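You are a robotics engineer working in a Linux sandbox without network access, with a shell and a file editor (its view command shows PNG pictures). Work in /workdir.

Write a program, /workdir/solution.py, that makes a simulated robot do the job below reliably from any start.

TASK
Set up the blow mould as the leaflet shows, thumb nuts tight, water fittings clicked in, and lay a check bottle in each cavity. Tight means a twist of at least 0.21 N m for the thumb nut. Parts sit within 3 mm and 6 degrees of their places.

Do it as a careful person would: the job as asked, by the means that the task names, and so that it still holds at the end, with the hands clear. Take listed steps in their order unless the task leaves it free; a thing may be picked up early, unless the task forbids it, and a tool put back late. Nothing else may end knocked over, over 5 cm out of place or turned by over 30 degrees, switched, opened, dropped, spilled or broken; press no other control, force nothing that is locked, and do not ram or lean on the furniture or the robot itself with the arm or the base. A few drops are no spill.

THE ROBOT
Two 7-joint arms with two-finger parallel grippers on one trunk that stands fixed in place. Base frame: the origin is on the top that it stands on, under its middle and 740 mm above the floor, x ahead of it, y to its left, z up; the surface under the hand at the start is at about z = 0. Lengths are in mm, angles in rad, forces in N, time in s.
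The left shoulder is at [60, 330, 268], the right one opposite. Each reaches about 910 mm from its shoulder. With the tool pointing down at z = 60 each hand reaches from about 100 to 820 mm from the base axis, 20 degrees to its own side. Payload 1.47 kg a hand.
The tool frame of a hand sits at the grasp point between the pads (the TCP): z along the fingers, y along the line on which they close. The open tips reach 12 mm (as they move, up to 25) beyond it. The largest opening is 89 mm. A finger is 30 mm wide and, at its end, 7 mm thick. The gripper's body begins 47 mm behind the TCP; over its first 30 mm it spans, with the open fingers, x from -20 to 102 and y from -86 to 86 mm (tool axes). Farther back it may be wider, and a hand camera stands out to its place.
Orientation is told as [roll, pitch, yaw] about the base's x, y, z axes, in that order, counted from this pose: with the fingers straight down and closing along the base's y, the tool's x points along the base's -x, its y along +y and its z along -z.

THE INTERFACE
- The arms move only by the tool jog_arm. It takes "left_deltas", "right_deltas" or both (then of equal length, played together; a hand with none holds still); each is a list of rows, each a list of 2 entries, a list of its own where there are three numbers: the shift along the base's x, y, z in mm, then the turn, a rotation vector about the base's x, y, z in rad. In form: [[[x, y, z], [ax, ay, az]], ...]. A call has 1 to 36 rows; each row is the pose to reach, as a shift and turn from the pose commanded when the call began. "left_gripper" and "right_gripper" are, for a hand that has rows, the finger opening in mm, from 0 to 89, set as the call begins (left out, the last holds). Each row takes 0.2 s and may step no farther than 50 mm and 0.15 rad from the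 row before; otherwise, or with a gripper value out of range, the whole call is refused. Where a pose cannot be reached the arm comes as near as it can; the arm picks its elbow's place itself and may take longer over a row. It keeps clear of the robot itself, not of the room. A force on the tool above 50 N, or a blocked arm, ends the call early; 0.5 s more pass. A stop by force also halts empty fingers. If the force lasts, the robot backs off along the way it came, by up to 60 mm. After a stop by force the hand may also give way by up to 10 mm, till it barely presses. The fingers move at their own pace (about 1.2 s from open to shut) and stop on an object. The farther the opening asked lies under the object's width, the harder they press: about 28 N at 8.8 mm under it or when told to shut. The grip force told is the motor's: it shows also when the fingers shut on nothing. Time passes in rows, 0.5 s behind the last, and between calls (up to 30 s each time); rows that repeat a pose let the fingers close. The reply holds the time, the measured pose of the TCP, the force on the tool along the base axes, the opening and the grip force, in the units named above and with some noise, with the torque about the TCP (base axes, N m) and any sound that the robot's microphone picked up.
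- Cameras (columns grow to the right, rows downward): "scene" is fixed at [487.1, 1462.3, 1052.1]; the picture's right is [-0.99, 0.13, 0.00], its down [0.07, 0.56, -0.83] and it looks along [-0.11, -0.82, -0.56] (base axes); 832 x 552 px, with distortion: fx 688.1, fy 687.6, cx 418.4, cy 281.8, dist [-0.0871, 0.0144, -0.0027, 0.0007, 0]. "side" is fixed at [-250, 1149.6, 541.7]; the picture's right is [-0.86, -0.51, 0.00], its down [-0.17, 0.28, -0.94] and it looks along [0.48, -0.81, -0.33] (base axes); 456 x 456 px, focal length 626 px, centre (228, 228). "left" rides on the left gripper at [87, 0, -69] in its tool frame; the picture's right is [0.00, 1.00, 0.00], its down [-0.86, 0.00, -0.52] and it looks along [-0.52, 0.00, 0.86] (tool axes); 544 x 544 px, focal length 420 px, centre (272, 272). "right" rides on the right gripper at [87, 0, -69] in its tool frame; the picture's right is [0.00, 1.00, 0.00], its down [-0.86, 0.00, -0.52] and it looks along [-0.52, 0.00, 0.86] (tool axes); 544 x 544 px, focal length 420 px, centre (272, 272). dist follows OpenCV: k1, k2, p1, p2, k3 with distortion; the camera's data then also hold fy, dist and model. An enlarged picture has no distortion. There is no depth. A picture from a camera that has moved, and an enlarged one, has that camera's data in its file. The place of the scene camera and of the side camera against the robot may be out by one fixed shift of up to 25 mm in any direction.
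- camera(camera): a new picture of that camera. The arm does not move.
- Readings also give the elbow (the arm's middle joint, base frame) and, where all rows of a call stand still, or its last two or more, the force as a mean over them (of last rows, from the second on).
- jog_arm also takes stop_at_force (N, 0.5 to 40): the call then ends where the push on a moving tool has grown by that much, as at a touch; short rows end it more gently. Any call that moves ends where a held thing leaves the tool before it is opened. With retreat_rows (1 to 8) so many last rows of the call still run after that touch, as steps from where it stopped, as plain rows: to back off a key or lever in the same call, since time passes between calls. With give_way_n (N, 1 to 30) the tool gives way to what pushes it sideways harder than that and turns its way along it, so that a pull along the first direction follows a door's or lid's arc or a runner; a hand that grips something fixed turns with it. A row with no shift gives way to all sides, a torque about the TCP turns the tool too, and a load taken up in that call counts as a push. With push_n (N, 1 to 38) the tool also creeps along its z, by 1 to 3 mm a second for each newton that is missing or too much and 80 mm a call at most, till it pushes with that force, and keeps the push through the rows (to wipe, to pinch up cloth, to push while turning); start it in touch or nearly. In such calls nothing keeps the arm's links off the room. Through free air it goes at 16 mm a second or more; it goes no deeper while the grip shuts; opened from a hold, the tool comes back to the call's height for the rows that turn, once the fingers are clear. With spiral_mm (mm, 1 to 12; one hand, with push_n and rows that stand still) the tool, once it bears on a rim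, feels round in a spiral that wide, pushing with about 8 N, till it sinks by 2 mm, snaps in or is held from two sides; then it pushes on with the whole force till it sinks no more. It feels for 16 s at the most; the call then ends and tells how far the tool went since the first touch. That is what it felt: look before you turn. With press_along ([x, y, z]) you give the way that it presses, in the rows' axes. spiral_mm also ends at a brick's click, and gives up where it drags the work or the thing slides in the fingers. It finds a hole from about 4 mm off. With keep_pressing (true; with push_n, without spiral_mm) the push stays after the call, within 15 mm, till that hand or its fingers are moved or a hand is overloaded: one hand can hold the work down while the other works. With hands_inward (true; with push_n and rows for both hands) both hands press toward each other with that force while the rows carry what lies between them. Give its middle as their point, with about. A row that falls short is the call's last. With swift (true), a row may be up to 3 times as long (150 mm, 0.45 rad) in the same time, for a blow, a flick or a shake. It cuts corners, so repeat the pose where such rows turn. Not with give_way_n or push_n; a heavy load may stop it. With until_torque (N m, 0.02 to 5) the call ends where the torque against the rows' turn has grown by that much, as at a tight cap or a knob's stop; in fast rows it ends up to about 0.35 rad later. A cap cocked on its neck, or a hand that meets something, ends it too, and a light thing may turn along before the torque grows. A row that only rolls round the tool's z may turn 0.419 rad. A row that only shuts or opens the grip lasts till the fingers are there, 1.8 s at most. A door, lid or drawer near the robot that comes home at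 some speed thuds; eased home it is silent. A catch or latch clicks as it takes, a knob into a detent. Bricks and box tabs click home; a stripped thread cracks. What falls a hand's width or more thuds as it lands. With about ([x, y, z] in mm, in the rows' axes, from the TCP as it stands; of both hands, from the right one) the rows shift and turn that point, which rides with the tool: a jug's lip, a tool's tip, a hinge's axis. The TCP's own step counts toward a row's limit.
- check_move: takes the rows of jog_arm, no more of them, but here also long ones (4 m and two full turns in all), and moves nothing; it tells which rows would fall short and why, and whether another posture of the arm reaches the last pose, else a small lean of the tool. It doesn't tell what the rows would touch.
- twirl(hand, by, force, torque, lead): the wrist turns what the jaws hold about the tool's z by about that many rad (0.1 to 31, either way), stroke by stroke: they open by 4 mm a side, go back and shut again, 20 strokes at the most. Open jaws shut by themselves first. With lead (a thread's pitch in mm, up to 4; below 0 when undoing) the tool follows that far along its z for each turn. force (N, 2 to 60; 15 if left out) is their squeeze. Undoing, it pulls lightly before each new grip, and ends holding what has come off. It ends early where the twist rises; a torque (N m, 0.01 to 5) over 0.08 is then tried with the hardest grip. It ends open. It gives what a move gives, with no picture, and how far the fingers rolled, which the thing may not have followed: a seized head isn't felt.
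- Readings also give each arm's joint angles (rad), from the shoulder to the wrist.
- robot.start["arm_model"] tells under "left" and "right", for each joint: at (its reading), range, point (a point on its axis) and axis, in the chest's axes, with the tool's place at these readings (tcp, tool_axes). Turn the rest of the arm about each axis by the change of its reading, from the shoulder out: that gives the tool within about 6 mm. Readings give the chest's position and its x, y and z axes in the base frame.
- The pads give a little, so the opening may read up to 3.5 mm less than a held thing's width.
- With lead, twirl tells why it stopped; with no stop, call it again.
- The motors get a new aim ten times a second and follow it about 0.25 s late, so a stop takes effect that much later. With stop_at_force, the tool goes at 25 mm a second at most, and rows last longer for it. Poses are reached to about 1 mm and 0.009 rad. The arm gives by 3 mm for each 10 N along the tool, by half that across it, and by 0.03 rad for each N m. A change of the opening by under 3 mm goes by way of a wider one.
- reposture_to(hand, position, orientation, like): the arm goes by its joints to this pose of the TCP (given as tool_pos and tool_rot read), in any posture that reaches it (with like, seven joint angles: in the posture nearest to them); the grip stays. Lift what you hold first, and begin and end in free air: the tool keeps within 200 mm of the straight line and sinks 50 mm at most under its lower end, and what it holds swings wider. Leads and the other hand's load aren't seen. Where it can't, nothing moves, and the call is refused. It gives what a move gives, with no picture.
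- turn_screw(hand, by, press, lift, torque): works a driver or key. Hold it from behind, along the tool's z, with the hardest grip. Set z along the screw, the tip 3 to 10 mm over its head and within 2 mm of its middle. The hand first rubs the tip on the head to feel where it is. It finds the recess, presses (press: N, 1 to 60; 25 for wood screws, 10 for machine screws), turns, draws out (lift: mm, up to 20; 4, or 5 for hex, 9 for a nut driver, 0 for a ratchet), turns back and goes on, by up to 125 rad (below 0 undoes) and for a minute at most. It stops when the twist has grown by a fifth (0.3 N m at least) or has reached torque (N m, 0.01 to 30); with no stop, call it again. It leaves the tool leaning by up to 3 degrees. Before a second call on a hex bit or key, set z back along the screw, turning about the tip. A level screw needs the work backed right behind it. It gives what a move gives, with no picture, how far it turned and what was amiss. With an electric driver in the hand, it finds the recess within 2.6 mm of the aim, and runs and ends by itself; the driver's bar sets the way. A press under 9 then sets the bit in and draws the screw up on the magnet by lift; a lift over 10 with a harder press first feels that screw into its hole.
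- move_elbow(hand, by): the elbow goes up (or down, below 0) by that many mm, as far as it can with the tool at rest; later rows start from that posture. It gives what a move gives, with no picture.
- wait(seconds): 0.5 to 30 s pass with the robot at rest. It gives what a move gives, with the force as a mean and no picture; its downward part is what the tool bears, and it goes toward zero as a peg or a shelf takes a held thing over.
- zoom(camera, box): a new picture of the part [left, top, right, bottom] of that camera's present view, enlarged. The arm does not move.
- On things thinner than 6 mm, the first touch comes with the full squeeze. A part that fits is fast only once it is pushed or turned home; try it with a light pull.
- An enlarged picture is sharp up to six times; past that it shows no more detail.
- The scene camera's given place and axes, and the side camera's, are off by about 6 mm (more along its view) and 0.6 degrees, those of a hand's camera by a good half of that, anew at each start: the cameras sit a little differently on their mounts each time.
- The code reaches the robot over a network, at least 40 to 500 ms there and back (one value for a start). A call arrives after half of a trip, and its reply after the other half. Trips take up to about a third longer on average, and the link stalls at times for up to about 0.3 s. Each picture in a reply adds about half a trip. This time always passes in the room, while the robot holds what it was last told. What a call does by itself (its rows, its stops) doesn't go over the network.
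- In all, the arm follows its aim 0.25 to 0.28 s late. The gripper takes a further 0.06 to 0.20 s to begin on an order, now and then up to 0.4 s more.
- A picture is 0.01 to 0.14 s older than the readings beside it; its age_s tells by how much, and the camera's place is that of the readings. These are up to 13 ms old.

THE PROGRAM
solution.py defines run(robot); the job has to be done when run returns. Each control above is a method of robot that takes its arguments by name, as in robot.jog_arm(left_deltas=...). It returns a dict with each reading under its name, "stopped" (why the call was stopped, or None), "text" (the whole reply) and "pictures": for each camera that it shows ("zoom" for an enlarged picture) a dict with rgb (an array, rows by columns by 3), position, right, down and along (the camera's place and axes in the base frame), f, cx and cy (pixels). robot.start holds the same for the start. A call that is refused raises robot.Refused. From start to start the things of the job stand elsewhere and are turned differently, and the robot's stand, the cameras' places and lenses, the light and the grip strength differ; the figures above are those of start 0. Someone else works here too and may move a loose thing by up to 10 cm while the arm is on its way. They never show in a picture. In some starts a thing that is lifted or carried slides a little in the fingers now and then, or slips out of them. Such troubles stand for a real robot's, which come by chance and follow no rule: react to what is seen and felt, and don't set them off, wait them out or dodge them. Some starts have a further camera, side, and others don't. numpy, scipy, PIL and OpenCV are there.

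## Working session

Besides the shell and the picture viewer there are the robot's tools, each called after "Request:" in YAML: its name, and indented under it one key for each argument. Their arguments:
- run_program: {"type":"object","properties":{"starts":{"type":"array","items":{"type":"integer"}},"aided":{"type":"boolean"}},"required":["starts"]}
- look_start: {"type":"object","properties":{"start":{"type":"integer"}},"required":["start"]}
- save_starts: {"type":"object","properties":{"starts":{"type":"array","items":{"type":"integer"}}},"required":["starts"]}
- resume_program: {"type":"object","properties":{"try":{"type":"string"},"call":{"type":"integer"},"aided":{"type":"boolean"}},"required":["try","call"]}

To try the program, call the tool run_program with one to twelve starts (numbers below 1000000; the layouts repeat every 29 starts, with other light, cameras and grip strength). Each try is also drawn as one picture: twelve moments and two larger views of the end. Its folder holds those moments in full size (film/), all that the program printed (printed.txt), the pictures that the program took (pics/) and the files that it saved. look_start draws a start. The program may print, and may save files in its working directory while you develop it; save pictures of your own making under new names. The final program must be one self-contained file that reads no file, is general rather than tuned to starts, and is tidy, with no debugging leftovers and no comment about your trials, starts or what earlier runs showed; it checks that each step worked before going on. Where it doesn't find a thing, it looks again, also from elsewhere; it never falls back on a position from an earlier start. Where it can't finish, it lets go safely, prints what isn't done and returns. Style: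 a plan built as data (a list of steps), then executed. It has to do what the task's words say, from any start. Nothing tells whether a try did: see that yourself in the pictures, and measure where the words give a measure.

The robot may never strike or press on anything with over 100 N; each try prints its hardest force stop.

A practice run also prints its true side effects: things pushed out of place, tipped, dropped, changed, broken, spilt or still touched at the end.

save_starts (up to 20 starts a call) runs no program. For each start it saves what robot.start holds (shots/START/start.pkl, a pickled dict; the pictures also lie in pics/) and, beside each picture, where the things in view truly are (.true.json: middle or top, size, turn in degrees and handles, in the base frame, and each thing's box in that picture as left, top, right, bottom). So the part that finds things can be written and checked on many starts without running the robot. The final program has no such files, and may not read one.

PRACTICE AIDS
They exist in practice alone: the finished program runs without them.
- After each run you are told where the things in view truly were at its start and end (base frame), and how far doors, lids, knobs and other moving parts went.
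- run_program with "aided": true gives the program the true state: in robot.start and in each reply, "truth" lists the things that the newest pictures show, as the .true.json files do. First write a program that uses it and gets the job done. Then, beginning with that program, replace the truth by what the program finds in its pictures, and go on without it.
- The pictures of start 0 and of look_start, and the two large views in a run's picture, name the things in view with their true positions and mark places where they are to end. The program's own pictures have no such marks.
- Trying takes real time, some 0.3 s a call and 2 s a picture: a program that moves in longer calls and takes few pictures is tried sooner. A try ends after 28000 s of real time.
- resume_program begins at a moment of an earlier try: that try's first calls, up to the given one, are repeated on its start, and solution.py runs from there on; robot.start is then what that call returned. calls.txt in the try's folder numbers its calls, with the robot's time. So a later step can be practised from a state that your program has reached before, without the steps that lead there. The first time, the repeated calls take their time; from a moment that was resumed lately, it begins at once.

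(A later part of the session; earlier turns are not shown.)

Request:
run_program:
  starts: [29,30,31,32,33,34,35,36,37,38,39,40]
  aided: true

```text
start 29: the program ran to its end; ended at 11 s after 12 calls; force stops 0; side effects: none; picture: runs/008_start29/film.png
truly, at the start (base frame, mm): base insert middle [375.0, 320.0, 19.0], turned -179.0 degrees; base insert middle [265.0, 438.0, 19.0], turned 93.0 degrees; body insert middle [122.0, 65.0, 19.0], turned -82.0 degrees; body insert middle [127.0, 200.0, 19.0], turned -66.0 degrees; neck insert middle [235.0, 290.0, 19.0], turned 119.0 degrees; neck insert middle [474.0, 439.0, 19.0], turned 177.0 degrees; clamp bar middle [449.0, 101.0, 16.0], turned -87.0 degrees; guide pin middle [132.0, -72.0, 28.0], turned 15.0 degrees; guide bush middle [395.0, -116.0, 18.0], turned 48.0 degrees; check bottle middle [383.0, -221.0, 42.0], turned -90.0 degrees; clamp bar middle [513.0, 104.0, 16.0], turned -87.0 degrees; guide pin middle [424.0, -398.0, 28.0], turned 158.0 degrees; guide bush middle [467.0, -364.0, 18.0], turned -88.0 degrees; check bottle middle [383.0, -301.0, 42.0], turned -90.0 degrees; thumb nut middle [292.0, -130.0, 12.0], turned 87.0 degrees; blue water fitting middle [467.0, -73.0, 18.0], turned 152.0 degrees
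truly, at the end (base frame, mm): base insert middle [375.0, 320.0, 19.0], turned -179.0 degrees; base insert middle [265.0, 438.0, 19.0], turned 93.0 degrees; body insert middle [122.0, 65.0, 19.0], turned -82.0 degrees; body insert middle [127.0, 200.0, 19.0], turned -66.0 degrees; neck insert middle [235.0, 290.0, 19.0], turned 119.0 degrees; neck insert middle [474.0, 439.0, 19.0], turned 177.0 degrees; clamp bar middle [449.0, 101.0, 16.0], turned -87.0 degrees; guide pin middle [132.0, -72.0, 28.0], turned 15.0 degrees; guide bush middle [395.0, -116.0, 18.0], turned 48.0 degrees; check bottle middle [383.0, -221.0, 42.0], turned -90.0 degrees; clamp bar middle [513.0, 104.0, 16.0], turned -87.0 degrees; guide pin middle [424.0, -398.0, 28.0], turned 158.0 degrees; guide bush middle [467.0, -364.0, 18.0], turned -88.0 degrees; check bottle middle [383.0, -301.0, 42.0], turned -90.0 degrees; thumb nut middle [292.0, -130.0, 12.0], turned 87.0 degrees; blue water fitting middle [467.0, -73.0, 18.0], turned 152.0 degrees

start 30: the program ran to its end; ended at 10 s after 12 calls; force stops 0; side effects: none; picture: runs/008_start30/film.png
truly, at the start (base frame, mm): base insert middle [452.0, 396.0, 19.0], turned 45.0 degrees; base insert middle [380.0, 302.0, 19.0], turned 118.0 degrees; body insert middle [160.0, 204.0, 19.0], turned -33.0 degrees; body insert middle [183.0, 464.0, 19.0], turned -95.0 degrees; neck insert middle [364.0, 394.0, 19.0], turned -142.0 degrees; neck insert middle [235.0, 299.0, 19.0], turned -119.0 degrees; clamp bar middle [451.0, 127.0, 16.0], turned -86.0 degrees; guide pin middle [43.0, -203.0, 28.0], turned -101.0 degrees; guide bush middle [88.0, -185.0, 18.0], turned -99.0 degrees; check bottle middle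 [383.0, -221.0, 42.0], turned -90.0 degrees; clamp bar middle [515.0, 131.0, 16.0], turned -86.0 degrees; guide pin middle [130.0, -36.0, 28.0], turned 72.0 degrees; guide bush middle [178.0, -453.0, 18.0], turned -144.0 degrees; check bottle middle [383.0, -301.0, 42.0], turned -90.0 degrees; thumb nut middle [483.0, -26.0, 7.0], turned -124.0 degrees; blue water fitting middle [469.0, -332.0, 18.0], turned 60.0 degrees
truly, at the end (base frame, mm): base insert middle [452.0, 396.0, 19.0], turned 45.0 degrees; base insert middle [380.0, 302.0, 19.0], turned 118.0 degrees; body insert middle [160.0, 204.0, 19.0], turned -33.0 degrees; body insert middle [183.0, 464.0, 19.0], turned -95.0 degrees; neck insert middle [364.0, 394.0, 19.0], turned -142.0 degrees; neck insert middle [235.0, 299.0, 19.0], turned -119.0 degrees; clamp bar middle [451.0, 127.0, 16.0], turned -86.0 degrees; guide bush middle [88.0, -185.0, 18.0], turned -99.0 degrees; check bottle middle [383.0, -221.0, 42.0], turned -90.0 degrees; clamp bar middle [515.0, 131.0, 16.0], turned -86.0 degrees; guide pin middle [130.0, -36.0, 28.0], turned 72.0 degrees; guide bush middle [178.0, -453.0, 18.0], turned -144.0 degrees; check bottle middle [383.0, -301.0, 42.0], turned -90.0 degrees; thumb nut middle [483.0, -26.0, 7.0], turned -124.0 degrees; blue water fitting middle [469.0, -332.0, 18.0], turned 60.0 degrees; thumb nut middle [226.0, -282.0, 25.0], turned -21.0 degrees

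start 31: the program ran to its end; ended at 11 s after 12 calls; force stops 0; side effects: none; picture: runs/008_start31/film.png
truly, at the start (base frame, mm): base insert middle [322.0, 279.0, 19.0], turned 147.0 degrees; base insert middle [252.0, 139.0, 19.0], turned -29.0 degrees; body insert middle [406.0, 86.0, 19.0], turned -86.0 degrees; body insert middle [503.0, 69.0, 19.0], turned 45.0 degrees; neck insert middle [110.0, 147.0, 19.0], turned 44.0 degrees; neck insert middle [558.0, 252.0, 19.0], turned -63.0 degrees; clamp bar middle [456.0, -116.0, 16.0], turned -90.0 degrees; guide pin middle [498.0, -488.0, 28.0], turned -114.0 degrees; guide bush middle [345.0, -596.0, 18.0], turned -119.0 degrees; check bottle middle [383.0, -421.0, 42.0], turned -90.0 degrees; clamp bar middle [520.0, -116.0, 16.0], turned -90.0 degrees; guide pin middle [524.0, -364.0, 28.0], turned -123.0 degrees; guide bush middle [465.0, -357.0, 18.0], turned 110.0 degrees; check bottle middle [383.0, -501.0, 42.0], turned -90.0 degrees; thumb nut middle [198.0, -587.0, 7.0], turned -15.0 degrees; blue water fitting middle [399.0, -649.0, 18.0], turned 13.0 degrees
truly, at the end (base frame, mm): base insert middle [322.0, 279.0, 19.0], turned 147.0 degrees; base insert middle [252.0, 139.0, 19.0], turned -29.0 degrees; body insert middle [406.0, 86.0, 19.0], turned -86.0 degrees; body insert middle [503.0, 69.0, 19.0], turned 45.0 degrees; neck insert middle [110.0, 147.0, 19.0], turned 44.0 degrees; neck insert middle [558.0, 252.0, 19.0], turned -63.0 degrees; clamp bar middle [456.0, -116.0, 16.0], turned -90.0 degrees; guide pin middle [498.0, -488.0, 28.0], turned -114.0 degrees; guide bush middle [345.0, -596.0, 18.0], turned -119.0 degrees; check bottle middle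 [383.0, -421.0, 42.0], turned -90.0 degrees; clamp bar middle [520.0, -116.0, 16.0], turned -90.0 degrees; guide pin middle [524.0, -364.0, 28.0], turned -123.0 degrees; guide bush middle [465.0, -357.0, 18.0], turned 110.0 degrees; check bottle middle [383.0, -501.0, 42.0], turned -90.0 degrees; thumb nut middle [198.0, -587.0, 7.0], turned -15.0 degrees; blue water fitting middle [399.0, -649.0, 18.0], turned 13.0 degrees

start 32: the program ran to its end; ended at 12 s after 12 calls; force stops 0; side effects: none; picture: runs/008_start32/film.png
truly, at the start (base frame, mm): base insert middle [150.0, 115.0, 19.0], turned -55.0 degrees; base insert middle [192.0, 10.0, 19.0], turned 74.0 degrees; body insert middle [103.0, -231.0, 19.0], turned -77.0 degrees; body insert middle [382.0, 66.0, 19.0], turned -13.0 degrees; neck insert middle [55.0, -93.0, 19.0], turned 175.0 degrees; neck insert middle [406.0, 167.0, 19.0], turned 158.0 degrees; clamp bar middle [447.0, -236.0, 16.0], turned -90.0 degrees; guide pin middle [493.0, -382.0, 28.0], turned 77.0 degrees; guide bush middle [368.0, -439.0, 10.0], turned 167.0 degrees; check bottle middle [383.0, -528.0, 42.0], turned -94.0 degrees; clamp bar middle [511.0, -235.0, 16.0], turned -90.0 degrees; guide pin middle [448.0, -385.0, 28.0], turned -44.0 degrees; guide bush middle [296.0, -760.0, 18.0], turned -126.0 degrees; check bottle middle [377.0, -608.0, 42.0], turned -94.0 degrees; thumb nut middle [329.0, -691.0, 7.0], turned 126.0 degrees; blue water fitting middle [49.0, -547.0, 18.0], turned -78.0 degrees
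truly, at the end (base frame, mm): base insert middle [150.0, 115.0, 19.0], turned -55.0 degrees; base insert middle [192.0, 10.0, 19.0], turned 74.0 degrees; body insert middle [103.0, -231.0, 19.0], turned -77.0 degrees; body insert middle [382.0, 66.0, 19.0], turned -13.0 degrees; neck insert middle [55.0, -93.0, 19.0], turned 175.0 degrees; neck insert middle [406.0, 167.0, 19.0], turned 158.0 degrees; clamp bar middle [447.0, -236.0, 16.0], turned -90.0 degrees; guide pin middle [493.0, -382.0, 28.0], turned 77.0 degrees; guide bush middle [368.0, -439.0, 10.0], turned 167.0 degrees; check bottle middle [383.0, -528.0, 42.0], turned -94.0 degrees; clamp bar middle [511.0, -235.0, 16.0], turned -90.0 degrees; guide pin middle [448.0, -385.0, 28.0], turned -44.0 degrees; guide bush middle [296.0, -760.0, 18.0], turned -126.0 degrees; check bottle middle [377.0, -608.0, 42.0], turned -94.0 degrees; thumb nut middle [329.0, -691.0, 7.0], turned 126.0 degrees; blue water fitting middle [49.0, -547.0, 18.0], turned -78.0 degrees

start 33: the program ran to its end; ended at 14 s after 12 calls; force stops 0; side effects: none; picture: runs/008_start33/film.png
truly, at the start (base frame, mm): base insert middle [135.0, 55.0, 19.0], turned 53.0 degrees; base insert middle [468.0, 235.0, 19.0], turned -9.0 degrees; body insert middle [247.0, 244.0, 19.0], turned 161.0 degrees; body insert middle [509.0, 394.0, 19.0], turned -167.0 degrees; neck insert middle [386.0, 253.0, 19.0], turned 105.0 degrees; neck insert middle [340.0, 363.0, 19.0], turned -66.0 degrees; clamp bar middle [453.0, 60.0, 16.0], turned -90.0 degrees; guide pin middle [352.0, -179.0, 16.0], turned -117.0 degrees; guide bush middle [141.0, -93.0, 18.0], turned -38.0 degrees; check bottle middle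 [385.0, -271.0, 42.0], turned -89.0 degrees; clamp bar middle [517.0, 60.0, 16.0], turned -90.0 degrees; guide pin middle [496.0, -74.0, 28.0], turned 115.0 degrees; guide bush middle [246.0, -190.0, 11.0], turned -7.0 degrees; check bottle middle [386.0, -351.0, 42.0], turned -89.0 degrees; thumb nut middle [180.0, -291.0, 10.0], turned 71.0 degrees; blue water fitting middle [211.0, -489.0, 18.0], turned -99.0 degrees
truly, at the end (base frame, mm): base insert middle [135.0, 55.0, 19.0], turned 53.0 degrees; base insert middle [468.0, 235.0, 19.0], turned -9.0 degrees; body insert middle [247.0, 244.0, 19.0], turned 161.0 degrees; body insert middle [509.0, 394.0, 19.0], turned -167.0 degrees; neck insert middle [386.0, 253.0, 19.0], turned 105.0 degrees; neck insert middle [340.0, 363.0, 19.0], turned -66.0 degrees; clamp bar middle [453.0, 60.0, 16.0], turned -90.0 degrees; guide pin middle [352.0, -179.0, 16.0], turned -117.0 degrees; guide bush middle [141.0, -93.0, 18.0], turned -38.0 degrees; check bottle middle [385.0, -271.0, 42.0], turned -89.0 degrees; clamp bar middle [517.0, 60.0, 16.0], turned -90.0 degrees; guide pin middle [496.0, -74.0, 28.0], turned 115.0 degrees; guide bush middle [246.0, -190.0, 11.0], turned -7.0 degrees; check bottle middle [386.0, -351.0, 42.0], turned -89.0 degrees; thumb nut middle [180.0, -291.0, 10.0], turned 71.0 degrees; blue water fitting middle [211.0, -489.0, 18.0], turned -99.0 degrees

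start 34: the program ran to its end; ended at 14 s after 12 calls; force stops 0; side effects: none; picture: runs/008_start34/film.png
truly, at the start (base frame, mm): base insert middle [405.0, 175.0, 19.0], turned -158.0 degrees; base insert middle [142.0, 254.0, 19.0], turned -112.0 degrees; body insert middle [563.0, 226.0, 19.0], turned 170.0 degrees; body insert middle [304.0, 315.0, 19.0], turned 162.0 degrees; neck insert middle [429.0, 293.0, 19.0], turned 82.0 degrees; neck insert middle [98.0, 83.0, 19.0], turned -13.0 degrees; clamp bar middle [453.0, 10.0, 16.0], turned -90.0 degrees; guide pin middle [92.0, -136.0, 28.0], turned -46.0 degrees; guide bush middle [479.0, -125.0, 18.0], turned 100.0 degrees; check bottle middle [388.0, -344.0, 42.0], turned -91.0 degrees; clamp bar middle [517.0, 10.0, 16.0], turned -90.0 degrees; guide pin middle [525.0, -140.0, 28.0], turned 87.0 degrees; guide bush middle [469.0, -251.0, 10.0], turned -48.0 degrees; check bottle middle [386.0, -424.0, 42.0], turned -91.0 degrees; thumb nut middle [153.0, -364.0, 7.0], turned 104.0 degrees; blue water fitting middle [494.0, -231.0, 18.0], turned -106.0 degrees
truly, at the end (base frame, mm): base insert middle [405.0, 175.0, 19.0], turned -158.0 degrees; base insert middle [142.0, 254.0, 19.0], turned -112.0 degrees; body insert middle [563.0, 226.0, 19.0], turned 170.0 degrees; body insert middle [304.0, 315.0, 19.0], turned 162.0 degrees; neck insert middle [429.0, 293.0, 19.0], turned 82.0 degrees; neck insert middle [98.0, 83.0, 19.0], turned -13.0 degrees; clamp bar middle [453.0, 10.0, 16.0], turned -90.0 degrees; guide pin middle [92.0, -136.0, 28.0], turned -46.0 degrees; guide bush middle [479.0, -125.0, 18.0], turned 100.0 degrees; check bottle middle [388.0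, -344.0, 42.0], turned -91.0 degrees; clamp bar middle [517.0, 10.0, 16.0], turned -90.0 degrees; guide pin middle [525.0, -140.0, 28.0], turned 87.0 degrees; guide bush middle [469.0, -251.0, 10.0], turned -48.0 degrees; check bottle middle [386.0, -424.0, 42.0], turned -91.0 degrees; thumb nut middle [153.0, -364.0, 7.0], turned 104.0 degrees; blue water fitting middle [494.0, -231.0, 18.0], turned -106.0 degrees

start 35: the program ran to its end; ended at 10 s after 12 calls; force stops 0; side effects: none; picture: runs/008_start35/film.png
truly, at the start (base frame, mm): base insert middle [154.0, 21.0, 19.0], turned -120.0 degrees; base insert middle [449.0, 178.0, 19.0], turned -86.0 degrees; body insert middle [206.0, 221.0, 19.0], turned -120.0 degrees; body insert middle [619.0, 277.0, 19.0], turned 23.0 degrees; neck insert middle [323.0, 244.0, 19.0], turned -45.0 degrees; neck insert middle [58.0, 215.0, 19.0], turned 46.0 degrees; clamp bar middle [453.0, 10.0, 16.0], turned -90.0 degrees; guide pin middle [417.0, -199.0, 28.0], turned 103.0 degrees; guide bush middle [96.0, -190.0, 18.0], turned -34.0 degrees; check bottle middle [383.0, -321.0, 42.0], turned -90.0 degrees; clamp bar middle [517.0, 10.0, 16.0], turned -90.0 degrees; guide pin middle [527.0, -122.0, 28.0], turned 80.0 degrees; guide bush middle [404.0, -491.0, 18.0], turned 78.0 degrees; check bottle middle [383.0, -401.0, 42.0], turned -90.0 degrees; thumb nut middle [301.0, -382.0, 25.0], turned -166.0 degrees; blue water fitting middle [519.0, -266.0, 18.0], turned 126.0 degrees
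truly, at the end (base frame, mm): base insert middle [154.0, 21.0, 19.0], turned -120.0 degrees; base insert middle [449.0, 178.0, 19.0], turned -86.0 degrees; body insert middle [206.0, 221.0, 19.0], turned -120.0 degrees; body insert middle [619.0, 277.0, 19.0], turned 23.0 degrees; neck insert middle [323.0, 244.0, 19.0], turned -45.0 degrees; neck insert middle [58.0, 215.0, 19.0], turned 46.0 degrees; clamp bar middle [453.0, 10.0, 16.0], turned -90.0 degrees; guide pin middle [417.0, -199.0, 28.0], turned 103.0 degrees; guide bush middle [96.0, -190.0, 18.0], turned -34.0 degrees; check bottle middle [383.0, -321.0, 42.0], turned -90.0 degrees; clamp bar middle [517.0, 10.0, 16.0], turned -90.0 degrees; guide pin middle [527.0, -122.0, 28.0], turned 80.0 degrees; guide bush middle [404.0, -491.0, 18.0], turned 78.0 degrees; check bottle middle [383.0, -401.0, 42.0], turned -90.0 degrees; thumb nut middle [301.0, -382.0, 25.0], turned -166.0 degrees; blue water fitting middle [519.0, -266.0, 18.0], turned 126.0 degrees

start 36: the program ran to its end; ended at 13 s after 12 calls; force stops 0; side effects: none; picture: runs/008_start36/film.png
truly, at the start (base frame, mm): base insert middle [130.0, -40.0, 19.0], turned -136.0 degrees; base insert middle [514.0, 267.0, 19.0], turned 30.0 degrees; body insert middle [53.0, 146.0, 19.0], turned -171.0 degrees; body insert middle [474.0, 176.0, 19.0], turned -52.0 degrees; neck insert middle [381.0, 96.0, 19.0], turned -148.0 degrees; neck insert middle [242.0, 180.0, 19.0], turned 179.0 degrees; clamp bar middle [450.0, -79.0, 16.0], turned -94.0 degrees; guide pin middle [456.0, -290.0, 28.0], turned 124.0 degrees; guide bush middle [504.0, -280.0, 18.0], turned -37.0 degrees; check bottle middle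 [383.0, -421.0, 42.0], turned -90.0 degrees; clamp bar middle [514.0, -84.0, 16.0], turned -94.0 degrees; guide pin middle [4.0, -411.0, 28.0], turned 167.0 degrees; guide bush middle [494.0, -380.0, 18.0], turned 161.0 degrees; check bottle middle [383.0, -501.0, 42.0], turned -90.0 degrees; thumb nut middle [249.0, -612.0, 7.0], turned 147.0 degrees; blue water fitting middle [246.0, -338.0, 14.0], turned 9.0 degrees
truly, at the end (base frame, mm): base insert middle [130.0, -40.0, 19.0], turned -136.0 degrees; base insert middle [514.0, 267.0, 19.0], turned 30.0 degrees; body insert middle [53.0, 146.0, 19.0], turned -171.0 degrees; body insert middle [474.0, 176.0, 19.0], turned -52.0 degrees; neck insert middle [381.0, 96.0, 19.0], turned -148.0 degrees; neck insert middle [242.0, 180.0, 19.0], turned 179.0 degrees; clamp bar middle [450.0, -79.0, 16.0], turned -94.0 degrees; guide pin middle [456.0, -290.0, 28.0], turned 124.0 degrees; guide bush middle [504.0, -280.0, 18.0], turned -37.0 degrees; check bottle middle [383.0, -421.0, 42.0], turned -90.0 degrees; clamp bar middle [514.0, -84.0, 16.0], turned -94.0 degrees; guide pin middle [4.0, -411.0, 28.0], turned 167.0 degrees; guide bush middle [494.0, -380.0, 18.0], turned 161.0 degrees; check bottle middle [383.0, -501.0, 42.0], turned -90.0 degrees; thumb nut middle [249.0, -612.0, 7.0], turned 147.0 degrees; blue water fitting middle [246.0, -338.0, 14.0], turned 9.0 degrees

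start 37: the program ran to its end; ended at 16 s after 12 calls; force stops 0; side effects: none; picture: runs/008_start37/film.png
truly, at the start (base frame, mm): base insert middle [297.0, 228.0, 19.0], turned 90.0 degrees; base insert middle [52.0, -92.0, 19.0], turned -128.0 degrees; body insert middle [130.0, 62.0, 19.0], turned -130.0 degrees; body insert middle [265.0, 119.0, 19.0], turned 90.0 degrees; neck insert middle [491.0, 37.0, 19.0], turned 113.0 degrees; neck insert middle [399.0, 9.0, 19.0], turned 151.0 degrees; clamp bar middle [448.0, -201.0, 16.0], turned -90.0 degrees; guide pin middle [293.0, -716.0, 28.0], turned -154.0 degrees; guide bush middle [392.0, -660.0, 18.0], turned -158.0 degrees; check bottle middle [309.0, -510.0, 42.0], turned -88.0 degrees; clamp bar middle [512.0, -200.0, 16.0], turned -90.0 degrees; guide pin middle [399.0, -430.0, 28.0], turned 28.0 degrees; guide bush middle [465.0, -418.0, 18.0], turned -134.0 degrees; check bottle middle [312.0, -590.0, 42.0], turned -88.0 degrees; thumb nut middle [175.0, -295.0, 7.0], turned -36.0 degrees; blue water fitting middle [193.0, -357.0, 18.0], turned -170.0 degrees
truly, at the end (base frame, mm): base insert middle [297.0, 228.0, 19.0], turned 90.0 degrees; base insert middle [52.0, -92.0, 19.0], turned -128.0 degrees; body insert middle [130.0, 62.0, 19.0], turned -130.0 degrees; body insert middle [265.0, 119.0, 19.0], turned 90.0 degrees; neck insert middle [491.0, 37.0, 19.0], turned 113.0 degrees; neck insert middle [399.0, 9.0, 19.0], turned 151.0 degrees; clamp bar middle [448.0, -201.0, 16.0], turned -90.0 degrees; guide pin middle [293.0, -716.0, 28.0], turned -154.0 degrees; guide bush middle [392.0, -660.0, 18.0], turned -158.0 degrees; check bottle middle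 [309.0, -510.0, 42.0], turned -88.0 degrees; clamp bar middle [512.0, -200.0, 16.0], turned -90.0 degrees; guide pin middle [399.0, -430.0, 28.0], turned 28.0 degrees; guide bush middle [465.0, -418.0, 18.0], turned -134.0 degrees; check bottle middle [312.0, -590.0, 42.0], turned -88.0 degrees; thumb nut middle [175.0, -295.0, 7.0], turned -36.0 degrees; blue water fitting middle [193.0, -357.0, 18.0], turned -170.0 degrees

start 38: the program ran to its end; ended at 13 s after 12 calls; force stops 0; side effects: none; picture: runs/008_start38/film.png
truly, at the start (base frame, mm): base insert middle [267.0, 301.0, 19.0], turned -64.0 degrees; base insert middle [478.0, 151.0, 19.0], turned 127.0 degrees; body insert middle [561.0, 251.0, 19.0], turned 14.0 degrees; body insert middle [399.0, 317.0, 19.0], turned 103.0 degrees; neck insert middle [336.0, 188.0, 19.0], turned -150.0 degrees; neck insert middle [132.0, 202.0, 19.0], turned -43.0 degrees; clamp bar middle [449.0, -10.0, 16.0], turned -93.0 degrees; guide pin middle [345.0, -505.0, 28.0], turned -156.0 degrees; guide bush middle [508.0, -290.0, 18.0], turned 28.0 degrees; check bottle middle [356.0, -304.0, 42.0], turned -87.0 degrees; clamp bar middle [513.0, -13.0, 16.0], turned -93.0 degrees; guide pin middle [107.0, 16.0, 28.0], turned 93.0 degrees; guide bush middle [494.0, -177.0, 18.0], turned 78.0 degrees; check bottle middle [361.0, -384.0, 42.0], turned -87.0 degrees; thumb nut middle [445.0, -230.0, 7.0], turned 66.0 degrees; blue water fitting middle [150.0, -51.0, 18.0], turned -105.0 degrees
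truly, at the end (base frame, mm): base insert middle [267.0, 301.0, 19.0], turned -64.0 degrees; base insert middle [478.0, 151.0, 19.0], turned 127.0 degrees; body insert middle [561.0, 251.0, 19.0], turned 14.0 degrees; body insert middle [399.0, 317.0, 19.0], turned 103.0 degrees; neck insert middle [336.0, 188.0, 19.0], turned -150.0 degrees; neck insert middle [132.0, 202.0, 19.0], turned -43.0 degrees; clamp bar middle [449.0, -10.0, 16.0], turned -93.0 degrees; guide pin middle [345.0, -505.0, 28.0], turned -156.0 degrees; guide bush middle [508.0, -290.0, 18.0], turned 28.0 degrees; check bottle middle [356.0, -304.0, 42.0], turned -87.0 degrees; clamp bar middle [513.0, -13.0, 16.0], turned -93.0 degrees; guide bush middle [494.0, -177.0, 18.0], turned 78.0 degrees; check bottle middle [361.0, -384.0, 42.0], turned -87.0 degrees; thumb nut middle [445.0, -230.0, 7.0], turned 66.0 degrees; blue water fitting middle [150.0, -51.0, 18.0], turned -105.0 degrees; thumb nut middle [459.0, -404.0, 7.0], turned -51.0 degrees

start 39: the program ran to its end; ended at 12 s after 12 calls; force stops 0; side effects: none; picture: runs/008_start39/film.png
truly, at the start (base frame, mm): base insert middle [516.0, 437.0, 19.0], turned -179.0 degrees; base insert middle [263.0, 451.0, 19.0], turned 51.0 degrees; body insert middle [209.0, 314.0, 19.0], turned -166.0 degrees; body insert middle [104.0, 106.0, 19.0], turned -97.0 degrees; neck insert middle [434.0, 371.0, 19.0], turned 121.0 degrees; neck insert middle [420.0, 267.0, 19.0], turned -7.0 degrees; clamp bar middle [456.0, 117.0, 16.0], turned -89.0 degrees; guide pin middle [313.0, -423.0, 28.0], turned 58.0 degrees; guide bush middle [151.0, -250.0, 18.0], turned -162.0 degrees; check bottle middle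 [383.0, -221.0, 42.0], turned -90.0 degrees; clamp bar middle [520.0, 118.0, 16.0], turned -89.0 degrees; guide pin middle [171.0, 34.0, 28.0], turned -12.0 degrees; guide bush middle [418.0, -132.0, 18.0], turned 40.0 degrees; check bottle middle [383.0, -301.0, 42.0], turned -90.0 degrees; thumb nut middle [321.0, -356.0, 25.0], turned 92.0 degrees; blue water fitting middle [197.0, -400.0, 18.0], turned -77.0 degrees
truly, at the end (base frame, mm): base insert middle [516.0, 437.0, 19.0], turned -179.0 degrees; base insert middle [263.0, 451.0, 19.0], turned 51.0 degrees; body insert middle [209.0, 314.0, 19.0], turned -166.0 degrees; body insert middle [104.0, 106.0, 19.0], turned -97.0 degrees; neck insert middle [434.0, 371.0, 19.0], turned 121.0 degrees; neck insert middle [420.0, 267.0, 19.0], turned -7.0 degrees; clamp bar middle [456.0, 117.0, 16.0], turned -89.0 degrees; guide pin middle [313.0, -423.0, 28.0], turned 58.0 degrees; guide bush middle [151.0, -250.0, 18.0], turned -162.0 degrees; check bottle middle [383.0, -221.0, 42.0], turned -90.0 degrees; clamp bar middle [520.0, 118.0, 16.0], turned -89.0 degrees; guide pin middle [171.0, 34.0, 28.0], turned -12.0 degrees; guide bush middle [418.0, -132.0, 18.0], turned 40.0 degrees; check bottle middle [383.0, -301.0, 42.0], turned -90.0 degrees; thumb nut middle [321.0, -356.0, 25.0], turned 92.0 degrees; blue water fitting middle [197.0, -400.0, 18.0], turned -77.0 degrees

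start 40: the program ran to its end; ended at 9 s after 12 calls; force stops 0; side effects: none; picture: runs/008_start40/film.png
truly, at the start (base frame, mm): base insert middle [328.0, 110.0, 19.0], turned 86.0 degrees; base insert middle [142.0, -69.0, 19.0], turned -48.0 degrees; body insert middle [123.0, 213.0, 19.0], turned -34.0 degrees; body insert middle [243.0, 264.0, 19.0], turned -141.0 degrees; neck insert middle [453.0, 230.0, 19.0], turned -177.0 degrees; neck insert middle [96.0, 112.0, 19.0], turned -115.0 degrees; clamp bar middle [453.0, -90.0, 16.0], turned -90.0 degrees; guide pin middle [126.0, -140.0, 28.0], turned -142.0 degrees; guide bush middle [413.0, -308.0, 18.0], turned -78.0 degrees; check bottle middle [408.0, -425.0, 42.0], turned -90.0 degrees; clamp bar middle [517.0, -90.0, 16.0], turned -90.0 degrees; guide pin middle [177.0, -326.0, 28.0], turned 18.0 degrees; guide bush middle [476.0, -238.0, 18.0], turned -161.0 degrees; check bottle middle [408.0, -505.0, 42.0], turned -90.0 degrees; thumb nut middle [242.0, -619.0, 7.0], turned -77.0 degrees; blue water fitting middle [355.0, -339.0, 9.0], turned -179.0 degrees
truly, at the end (base frame, mm): base insert middle [328.0, 110.0, 19.0], turned 86.0 degrees; base insert middle [142.0, -69.0, 19.0], turned -48.0 degrees; body insert middle [123.0, 213.0, 19.0], turned -34.0 degrees; body insert middle [243.0, 264.0, 19.0], turned -141.0 degrees; neck insert middle [453.0, 230.0, 19.0], turned -177.0 degrees; neck insert middle [96.0, 112.0, 19.0], turned -115.0 degrees; clamp bar middle [453.0, -90.0, 16.0], turned -90.0 degrees; guide pin middle [126.0, -140.0, 28.0], turned -142.0 degrees; guide bush middle [413.0, -308.0, 18.0], turned -78.0 degrees; check bottle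 middle [408.0, -425.0, 42.0], turned -90.0 degrees; clamp bar middle [517.0, -90.0, 16.0], turned -90.0 degrees; guide pin middle [177.0, -326.0, 28.0], turned 18.0 degrees; guide bush middle [476.0, -238.0, 18.0], turned -161.0 degrees; check bottle middle [408.0, -505.0, 42.0], turned -90.0 degrees; thumb nut middle [242.0, -619.0, 7.0], turned -77.0 degrees; blue water fitting middle [355.0, -339.0, 9.0], turned -179.0 degrees
```

Request:
run_program:
  starts: [41,42,43,44,45,46,47,48,49]
  aided: true

```text
start 41: the program ran to its end; ended at 13 s after 12 calls; force stops 0; side effects: none; picture: runs/009_start41/film.png
truly, at the start (base frame, mm): base insert middle [138.0, -177.0, 19.0], turned 34.0 degrees; base insert middle [112.0, 227.0, 19.0], turned 82.0 degrees; body insert middle [138.0, 142.0, 19.0], turned -146.0 degrees; body insert middle [264.0, 289.0, 19.0], turned 102.0 degrees; neck insert middle [458.0, 279.0, 19.0], turned -21.0 degrees; neck insert middle [276.0, 139.0, 19.0], turned -167.0 degrees; clamp bar middle [460.0, -69.0, 16.0], turned -90.0 degrees; guide pin middle [289.0, -608.0, 28.0], turned -109.0 degrees; guide bush middle [501.0, -357.0, 18.0], turned 52.0 degrees; check bottle middle [373.0, -424.0, 42.0], turned -90.0 degrees; clamp bar middle [524.0, -68.0, 16.0], turned -90.0 degrees; guide pin middle [145.0, -495.0, 28.0], turned 149.0 degrees; guide bush middle [505.0, -444.0, 18.0], turned 125.0 degrees; check bottle middle [373.0, -504.0, 42.0], turned -90.0 degrees; thumb nut middle [525.0, -292.0, 7.0], turned 172.0 degrees; blue water fitting middle [132.0, -612.0, 18.0], turned -15.0 degrees
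truly, at the end (base frame, mm): base insert middle [138.0, -177.0, 19.0], turned 34.0 degrees; base insert middle [112.0, 227.0, 19.0], turned 82.0 degrees; body insert middle [138.0, 142.0, 19.0], turned -146.0 degrees; body insert middle [264.0, 289.0, 19.0], turned 102.0 degrees; neck insert middle [458.0, 279.0, 19.0], turned -21.0 degrees; neck insert middle [276.0, 139.0, 19.0], turned -167.0 degrees; clamp bar middle [460.0, -69.0, 16.0], turned -90.0 degrees; guide pin middle [289.0, -608.0, 28.0], turned -109.0 degrees; guide bush middle [501.0, -357.0, 18.0], turned 52.0 degrees; check bottle middle [373.0, -424.0, 42.0], turned -90.0 degrees; clamp bar middle [524.0, -68.0, 16.0], turned -90.0 degrees; guide pin middle [145.0, -495.0, 28.0], turned 149.0 degrees; guide bush middle [505.0, -444.0, 18.0], turned 125.0 degrees; check bottle middle [373.0, -504.0, 42.0], turned -90.0 degrees; thumb nut middle [525.0, -292.0, 7.0], turned 172.0 degrees; blue water fitting middle [132.0, -612.0, 18.0], turned -15.0 degrees

start 42: the program ran to its end; ended at 14 s after 12 calls; force stops 0; side effects: none; picture: runs/009_start42/film.png
truly, at the start (base frame, mm): base insert middle [268.0, 398.0, 19.0], turned 108.0 degrees; base insert middle [302.0, 558.0, 19.0], turned -140.0 degrees; body insert middle [177.0, 374.0, 19.0], turned 30.0 degrees; body insert middle [211.0, 494.0, 19.0], turned 131.0 degrees; neck insert middle [462.0, 376.0, 19.0], turned -148.0 degrees; neck insert middle [438.0, 556.0, 19.0], turned 155.0 degrees; clamp bar middle [445.0, 211.0, 16.0], turned -90.0 degrees; guide pin middle [140.0, -291.0, 28.0], turned 179.0 degrees; check bottle middle [389.0, -125.0, 42.0], turned -95.0 degrees; clamp bar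 middle [509.0, 211.0, 16.0], turned -90.0 degrees; guide pin middle [511.0, 14.0, 28.0], turned 92.0 degrees; guide bush middle [196.0, -289.0, 10.0], turned -5.0 degrees; check bottle middle [382.0, -205.0, 42.0], turned -95.0 degrees; thumb nut middle [452.0, 52.0, 7.0], turned 165.0 degrees; blue water fitting middle [564.0, -157.0, 18.0], turned -12.0 degrees; thumb nut middle [167.0, 149.0, 7.0], turned 121.0 degrees
truly, at the end (base frame, mm): base insert middle [268.0, 398.0, 19.0], turned 108.0 degrees; base insert middle [302.0, 558.0, 19.0], turned -140.0 degrees; body insert middle [177.0, 374.0, 19.0], turned 30.0 degrees; body insert middle [211.0, 494.0, 19.0], turned 131.0 degrees; neck insert middle [462.0, 376.0, 19.0], turned -148.0 degrees; neck insert middle [438.0, 556.0, 19.0], turned 155.0 degrees; clamp bar middle [445.0, 211.0, 16.0], turned -90.0 degrees; guide pin middle [140.0, -291.0, 28.0], turned 179.0 degrees; guide bush middle [128.0, -195.0, 18.0], turned -100.0 degrees; check bottle middle [389.0, -125.0, 42.0], turned -95.0 degrees; clamp bar middle [509.0, 211.0, 16.0], turned -90.0 degrees; guide pin middle [511.0, 14.0, 28.0], turned 92.0 degrees; guide bush middle [196.0, -289.0, 10.0], turned -5.0 degrees; check bottle middle [382.0, -205.0, 42.0], turned -95.0 degrees; thumb nut middle [452.0, 52.0, 7.0], turned 165.0 degrees; blue water fitting middle [564.0, -157.0, 18.0], turned -12.0 degrees

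start 43: the program ran to its end; ended at 9 s after 12 calls; force stops 0; side effects: none; picture: runs/009_start43/film.png
truly, at the start (base frame, mm): base insert middle [441.0, 337.0, 19.0], turned -80.0 degrees; base insert middle [197.0, 310.0, 19.0], turned 62.0 degrees; body insert middle [412.0, 193.0, 19.0], turned -45.0 degrees; body insert middle [145.0, 211.0, 19.0], turned 78.0 degrees; neck insert middle [444.0, 414.0, 19.0], turned 16.0 degrees; neck insert middle [316.0, 216.0, 19.0], turned -91.0 degrees; clamp bar middle [453.0, 10.0, 16.0], turned -90.0 degrees; guide pin middle [524.0, -244.0, 28.0], turned -4.0 degrees; guide bush middle [270.0, -556.0, 18.0], turned 75.0 degrees; check bottle middle [376.0, -327.0, 42.0], turned -90.0 degrees; clamp bar middle [517.0, 10.0, 16.0], turned -90.0 degrees; guide pin middle [436.0, -182.0, 28.0], turned -41.0 degrees; guide bush middle [323.0, -235.0, 18.0], turned 53.0 degrees; check bottle middle [375.0, -407.0, 42.0], turned -90.0 degrees; thumb nut middle [193.0, -527.0, 7.0], turned -54.0 degrees; blue water fitting middle [271.0, -217.0, 26.0], turned 2.0 degrees
truly, at the end (base frame, mm): base insert middle [441.0, 337.0, 19.0], turned -80.0 degrees; base insert middle [197.0, 310.0, 19.0], turned 62.0 degrees; body insert middle [412.0, 193.0, 19.0], turned -45.0 degrees; body insert middle [145.0, 211.0, 19.0], turned 78.0 degrees; neck insert middle [444.0, 414.0, 19.0], turned 16.0 degrees; neck insert middle [316.0, 216.0, 19.0], turned -91.0 degrees; clamp bar middle [453.0, 10.0, 16.0], turned -90.0 degrees; guide pin middle [524.0, -244.0, 28.0], turned -4.0 degrees; guide bush middle [270.0, -556.0, 18.0], turned 75.0 degrees; check bottle middle [376.0, -327.0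, 42.0], turned -90.0 degrees; clamp bar middle [517.0, 10.0, 16.0], turned -90.0 degrees; guide pin middle [436.0, -182.0, 28.0], turned -41.0 degrees; guide bush middle [323.0, -235.0, 18.0], turned 53.0 degrees; check bottle middle [375.0, -407.0, 42.0], turned -90.0 degrees; thumb nut middle [193.0, -527.0, 7.0], turned -54.0 degrees; blue water fitting middle [271.0, -217.0, 26.0], turned 2.0 degrees

start 44: the program ran to its end; ended at 12 s after 12 calls; force stops 0; side effects: none; picture: runs/009_start44/film.png
truly, at the start (base frame, mm): base insert middle [325.0, 415.0, 19.0], turned 40.0 degrees; base insert middle [173.0, 84.0, 19.0], turned -171.0 degrees; body insert middle [392.0, 208.0, 19.0], turned -98.0 degrees; body insert middle [289.0, 301.0, 19.0], turned -133.0 degrees; neck insert middle [72.0, 130.0, 19.0], turned 123.0 degrees; neck insert middle [518.0, 287.0, 19.0], turned 178.0 degrees; clamp bar middle [453.0, 52.0, 16.0], turned -89.0 degrees; guide pin middle [595.0, -259.0, 28.0], turned -41.0 degrees; guide bush middle [90.0, -168.0, 18.0], turned 94.0 degrees; check bottle middle [379.0, -270.0, 42.0], turned -90.0 degrees; clamp bar middle [517.0, 53.0, 16.0], turned -89.0 degrees; guide pin middle [534.0, -232.0, 28.0], turned 113.0 degrees; guide bush middle [466.0, -114.0, 18.0], turned 143.0 degrees; check bottle middle [379.0, -350.0, 42.0], turned -90.0 degrees; thumb nut middle [369.0, -462.0, 7.0], turned -38.0 degrees; blue water fitting middle [2.0, -168.0, 18.0], turned 11.0 degrees
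truly, at the end (base frame, mm): base insert middle [325.0, 415.0, 19.0], turned 40.0 degrees; base insert middle [173.0, 84.0, 19.0], turned -171.0 degrees; body insert middle [392.0, 208.0, 19.0], turned -98.0 degrees; body insert middle [289.0, 301.0, 19.0], turned -133.0 degrees; neck insert middle [72.0, 130.0, 19.0], turned 123.0 degrees; neck insert middle [518.0, 287.0, 19.0], turned 178.0 degrees; clamp bar middle [453.0, 52.0, 16.0], turned -89.0 degrees; guide pin middle [595.0, -259.0, 28.0], turned -41.0 degrees; guide bush middle [90.0, -168.0, 18.0], turned 94.0 degrees; check bottle middle [379.0, -270.0, 42.0], turned -90.0 degrees; clamp bar middle [517.0, 53.0, 16.0], turned -89.0 degrees; guide pin middle [534.0, -232.0, 28.0], turned 113.0 degrees; guide bush middle [466.0, -114.0, 18.0], turned 143.0 degrees; check bottle middle [379.0, -350.0, 42.0], turned -90.0 degrees; thumb nut middle [369.0, -462.0, 7.0], turned -38.0 degrees; blue water fitting middle [2.0, -168.0, 18.0], turned 11.0 degrees

start 45: the program ran to its end; ended at 12 s after 12 calls; force stops 0; side effects: none; picture: runs/009_start45/film.png
truly, at the start (base frame, mm): base insert middle [491.0, 388.0, 19.0], turned 6.0 degrees; base insert middle [128.0, 466.0, 19.0], turned 154.0 degrees; body insert middle [370.0, 389.0, 19.0], turned 38.0 degrees; body insert middle [310.0, 533.0, 19.0], turned -87.0 degrees; neck insert middle [448.0, 522.0, 19.0], turned 13.0 degrees; neck insert middle [165.0, 352.0, 19.0], turned 150.0 degrees; clamp bar middle [456.0, 198.0, 16.0], turned -92.0 degrees; guide pin middle [150.0, 238.0, 28.0], turned 122.0 degrees; guide bush middle [86.0, -175.0, 18.0], turned -166.0 degrees; check bottle middle [383.0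, -121.0, 42.0], turned -90.0 degrees; clamp bar middle [520.0, 195.0, 16.0], turned -92.0 degrees; guide pin middle [37.0, -170.0, 28.0], turned 29.0 degrees; guide bush middle [259.0, -327.0, 18.0], turned -36.0 degrees; check bottle middle [383.0, -201.0, 42.0], turned -90.0 degrees; thumb nut middle [466.0, -168.0, 7.0], turned 46.0 degrees; blue water fitting middle [153.0, 40.0, 18.0], turned 159.0 degrees
truly, at the end (base frame, mm): base insert middle [491.0, 388.0, 19.0], turned 6.0 degrees; base insert middle [128.0, 466.0, 19.0], turned 154.0 degrees; body insert middle [370.0, 389.0, 19.0], turned 38.0 degrees; body insert middle [310.0, 533.0, 19.0], turned -87.0 degrees; neck insert middle [448.0, 522.0, 19.0], turned 13.0 degrees; neck insert middle [165.0, 352.0, 19.0], turned 150.0 degrees; clamp bar middle [456.0, 198.0, 16.0], turned -92.0 degrees; guide pin middle [150.0, 238.0, 28.0], turned 122.0 degrees; guide bush middle [86.0, -175.0, 18.0], turned -166.0 degrees; check bottle middle [383.0, -121.0, 42.0], turned -90.0 degrees; clamp bar middle [520.0, 195.0, 16.0], turned -92.0 degrees; guide pin middle [37.0, -170.0, 28.0], turned 29.0 degrees; guide bush middle [259.0, -327.0, 18.0], turned -36.0 degrees; check bottle middle [383.0, -201.0, 42.0], turned -90.0 degrees; thumb nut middle [466.0, -168.0, 7.0], turned 46.0 degrees; blue water fitting middle [153.0, 40.0, 18.0], turned 159.0 degrees

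start 46: the program ran to its end; ended at 10 s after 12 calls; force stops 0; side effects: none; picture: runs/009_start46/film.png
truly, at the start (base frame, mm): base insert middle [244.0, 539.0, 19.0], turned -12.0 degrees; base insert middle [428.0, 488.0, 19.0], turned 102.0 degrees; body insert middle [509.0, 489.0, 19.0], turned 146.0 degrees; body insert middle [163.0, 676.0, 19.0], turned -9.0 degrees; neck insert middle [113.0, 516.0, 19.0], turned -14.0 degrees; neck insert middle [400.0, 628.0, 19.0], turned -31.0 degrees; clamp bar middle [454.0, 311.0, 16.0], turned -87.0 degrees; guide pin middle [435.0, 73.0, 28.0], turned -46.0 degrees; guide bush middle [488.0, 88.0, 18.0], turned -14.0 degrees; check bottle middle [383.0, -21.0, 42.0], turned -90.0 degrees; clamp bar middle [518.0, 314.0, 16.0], turned -87.0 degrees; guide pin middle [169.0, 162.0, 28.0], turned -83.0 degrees; guide bush middle [475.0, -11.0, 18.0], turned 39.0 degrees; check bottle middle [383.0, -101.0, 42.0], turned -90.0 degrees; thumb nut middle [164.0, 249.0, 7.0], turned 71.0 degrees; blue water fitting middle [472.0, 163.0, 18.0], turned -105.0 degrees
truly, at the end (base frame, mm): base insert middle [244.0, 539.0, 19.0], turned -12.0 degrees; base insert middle [428.0, 488.0, 19.0], turned 102.0 degrees; body insert middle [509.0, 489.0, 19.0], turned 146.0 degrees; body insert middle [163.0, 676.0, 19.0], turned -9.0 degrees; neck insert middle [113.0, 516.0, 19.0], turned -14.0 degrees; neck insert middle [400.0, 628.0, 19.0], turned -31.0 degrees; clamp bar middle [454.0, 311.0, 16.0], turned -87.0 degrees; guide pin middle [435.0, 73.0, 28.0], turned -46.0 degrees; guide bush middle [488.0, 88.0, 18.0], turned -14.0 degrees; check bottle middle [383.0, -21.0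, 42.0], turned -90.0 degrees; clamp bar middle [518.0, 314.0, 16.0], turned -87.0 degrees; guide pin middle [169.0, 162.0, 28.0], turned -83.0 degrees; guide bush middle [475.0, -11.0, 18.0], turned 39.0 degrees; check bottle middle [383.0, -101.0, 42.0], turned -90.0 degrees; thumb nut middle [164.0, 249.0, 7.0], turned 71.0 degrees; blue water fitting middle [472.0, 163.0, 18.0], turned -105.0 degrees

start 47: the program ran to its end; ended at 9 s after 12 calls; force stops 0; side effects: none; picture: runs/009_start47/film.png
truly, at the start (base frame, mm): base insert middle [287.0, 480.0, 19.0], turned -24.0 degrees; base insert middle [402.0, 469.0, 19.0], turned 80.0 degrees; body insert middle [73.0, 467.0, 19.0], turned 74.0 degrees; body insert middle [167.0, 645.0, 19.0], turned 16.0 degrees; neck insert middle [394.0, 695.0, 19.0], turned 174.0 degrees; neck insert middle [415.0, 595.0, 19.0], turned 13.0 degrees; clamp bar middle [450.0, 313.0, 16.0], turned -90.0 degrees; guide pin middle [386.0, 72.0, 9.0], turned -166.0 degrees; guide bush middle [532.0, -49.0, 18.0], turned 58.0 degrees; check bottle middle [372.0, -22.0, 42.0], turned -89.0 degrees; clamp bar middle [514.0, 313.0, 16.0], turned -90.0 degrees; guide pin middle [413.0, -234.0, 28.0], turned -29.0 degrees; guide bush middle [367.0, -246.0, 18.0], turned -57.0 degrees; check bottle middle [374.0, -102.0, 42.0], turned -89.0 degrees; thumb nut middle [218.0, -224.0, 7.0], turned 50.0 degrees; blue water fitting middle [478.0, 135.0, 18.0], turned -149.0 degrees
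truly, at the end (base frame, mm): base insert middle [287.0, 480.0, 19.0], turned -24.0 degrees; base insert middle [402.0, 469.0, 19.0], turned 80.0 degrees; body insert middle [73.0, 467.0, 19.0], turned 74.0 degrees; body insert middle [167.0, 645.0, 19.0], turned 16.0 degrees; neck insert middle [394.0, 695.0, 19.0], turned 174.0 degrees; neck insert middle [415.0, 595.0, 19.0], turned 13.0 degrees; clamp bar middle [450.0, 313.0, 16.0], turned -90.0 degrees; guide pin middle [386.0, 72.0, 9.0], turned -166.0 degrees; guide bush middle [532.0, -49.0, 18.0], turned 58.0 degrees; check bottle middle [372.0, -22.0, 42.0], turned -89.0 degrees; clamp bar middle [514.0, 313.0, 16.0], turned -90.0 degrees; guide pin middle [413.0, -234.0, 28.0], turned -29.0 degrees; guide bush middle [367.0, -246.0, 18.0], turned -57.0 degrees; check bottle middle [374.0, -102.0, 42.0], turned -89.0 degrees; thumb nut middle [218.0, -224.0, 7.0], turned 50.0 degrees; blue water fitting middle [478.0, 135.0, 18.0], turned -149.0 degrees

start 48: the program ran to its end; ended at 16 s after 12 calls; force stops 0; side effects: none; picture: runs/009_start48/film.png
truly, at the start (base frame, mm): base insert middle [296.0, 86.0, 19.0], turned -128.0 degrees; base insert middle [306.0, 300.0, 19.0], turned 139.0 degrees; body insert middle [368.0, 178.0, 19.0], turned 151.0 degrees; body insert middle [124.0, 112.0, 19.0], turned -152.0 degrees; neck insert middle [119.0, 17.0, 19.0], turned -67.0 degrees; neck insert middle [492.0, 238.0, 19.0], turned -49.0 degrees; clamp bar middle [453.0, -90.0, 16.0], turned -90.0 degrees; guide pin middle [66.0, -238.0, 28.0], turned -126.0 degrees; guide bush middle [475.0, -261.0, 18.0], turned 35.0 degrees; check bottle middle [383.0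, -421.0, 42.0], turned -90.0 degrees; clamp bar middle [517.0, -90.0, 16.0], turned -90.0 degrees; guide pin middle [66.0, -455.0, 28.0], turned 158.0 degrees; guide bush middle [164.0, -213.0, 18.0], turned -40.0 degrees; check bottle middle [383.0, -501.0, 42.0], turned -90.0 degrees; thumb nut middle [458.0, -345.0, 7.0], turned 138.0 degrees; blue water fitting middle [248.0, -612.0, 18.0], turned -114.0 degrees
truly, at the end (base frame, mm): base insert middle [296.0, 86.0, 19.0], turned -128.0 degrees; base insert middle [306.0, 300.0, 19.0], turned 139.0 degrees; body insert middle [368.0, 178.0, 19.0], turned 151.0 degrees; body insert middle [124.0, 112.0, 19.0], turned -152.0 degrees; neck insert middle [119.0, 17.0, 19.0], turned -67.0 degrees; neck insert middle [492.0, 238.0, 19.0], turned -49.0 degrees; clamp bar middle [453.0, -90.0, 16.0], turned -90.0 degrees; guide pin middle [66.0, -238.0, 28.0], turned -126.0 degrees; guide bush middle [475.0, -261.0, 18.0], turned 35.0 degrees; check bottle middle [383.0, -421.0, 42.0], turned -90.0 degrees; clamp bar middle [517.0, -90.0, 16.0], turned -90.0 degrees; guide pin middle [66.0, -455.0, 28.0], turned 158.0 degrees; guide bush middle [164.0, -213.0, 18.0], turned -40.0 degrees; check bottle middle [383.0, -501.0, 42.0], turned -90.0 degrees; thumb nut middle [458.0, -345.0, 7.0], turned 138.0 degrees; thumb nut middle [244.0, -539.0, 25.0], turned -82.0 degrees

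start 49: the program ran to its end; ended at 11 s after 12 calls; force stops 0; side effects: none; picture: runs/009_start49/film.png
truly, at the start (base frame, mm): base insert middle [149.0, -192.0, 19.0], turned -155.0 degrees; base insert middle [302.0, 247.0, 19.0], turned -174.0 degrees; body insert middle [509.0, 153.0, 19.0], turned 89.0 degrees; body insert middle [268.0, 102.0, 19.0], turned -118.0 degrees; neck insert middle [167.0, 128.0, 19.0], turned 150.0 degrees; neck insert middle [420.0, 183.0, 19.0], turned -172.0 degrees; clamp bar middle [453.0, -90.0, 16.0], turned -90.0 degrees; guide pin middle [458.0, -259.0, 28.0], turned -143.0 degrees; guide bush middle [308.0, -628.0, 18.0], turned -107.0 degrees; check bottle middle [383.0, -421.0, 42.0], turned -90.0 degrees; clamp bar middle [517.0, -90.0, 16.0], turned -90.0 degrees; guide pin middle [153.0, -269.0, 28.0], turned -8.0 degrees; guide bush middle [198.0, -601.0, 18.0], turned 4.0 degrees; check bottle middle [383.0, -501.0, 42.0], turned -90.0 degrees; thumb nut middle [218.0, -540.0, 25.0], turned -80.0 degrees; blue water fitting middle [171.0, -319.0, 18.0], turned 177.0 degrees
truly, at the end (base frame, mm): base insert middle [149.0, -192.0, 19.0], turned -155.0 degrees; base insert middle [302.0, 247.0, 19.0], turned -174.0 degrees; body insert middle [509.0, 153.0, 19.0], turned 89.0 degrees; body insert middle [268.0, 102.0, 19.0], turned -118.0 degrees; neck insert middle [167.0, 128.0, 19.0], turned 150.0 degrees; neck insert middle [420.0, 183.0, 19.0], turned -172.0 degrees; clamp bar middle [453.0, -90.0, 16.0], turned -90.0 degrees; guide pin middle [458.0, -259.0, 28.0], turned -143.0 degrees; guide bush middle [308.0, -628.0, 18.0], turned -107.0 degrees; check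 bottle middle [383.0, -421.0, 42.0], turned -90.0 degrees; clamp bar middle [517.0, -90.0, 16.0], turned -90.0 degrees; guide pin middle [153.0, -269.0, 28.0], turned -8.0 degrees; guide bush middle [198.0, -601.0, 18.0], turned 4.0 degrees; check bottle middle [383.0, -501.0, 42.0], turned -90.0 degrees; thumb nut middle [218.0, -540.0, 25.0], turned -80.0 degrees; blue water fitting middle [171.0, -319.0, 18.0], turned 177.0 degrees
```

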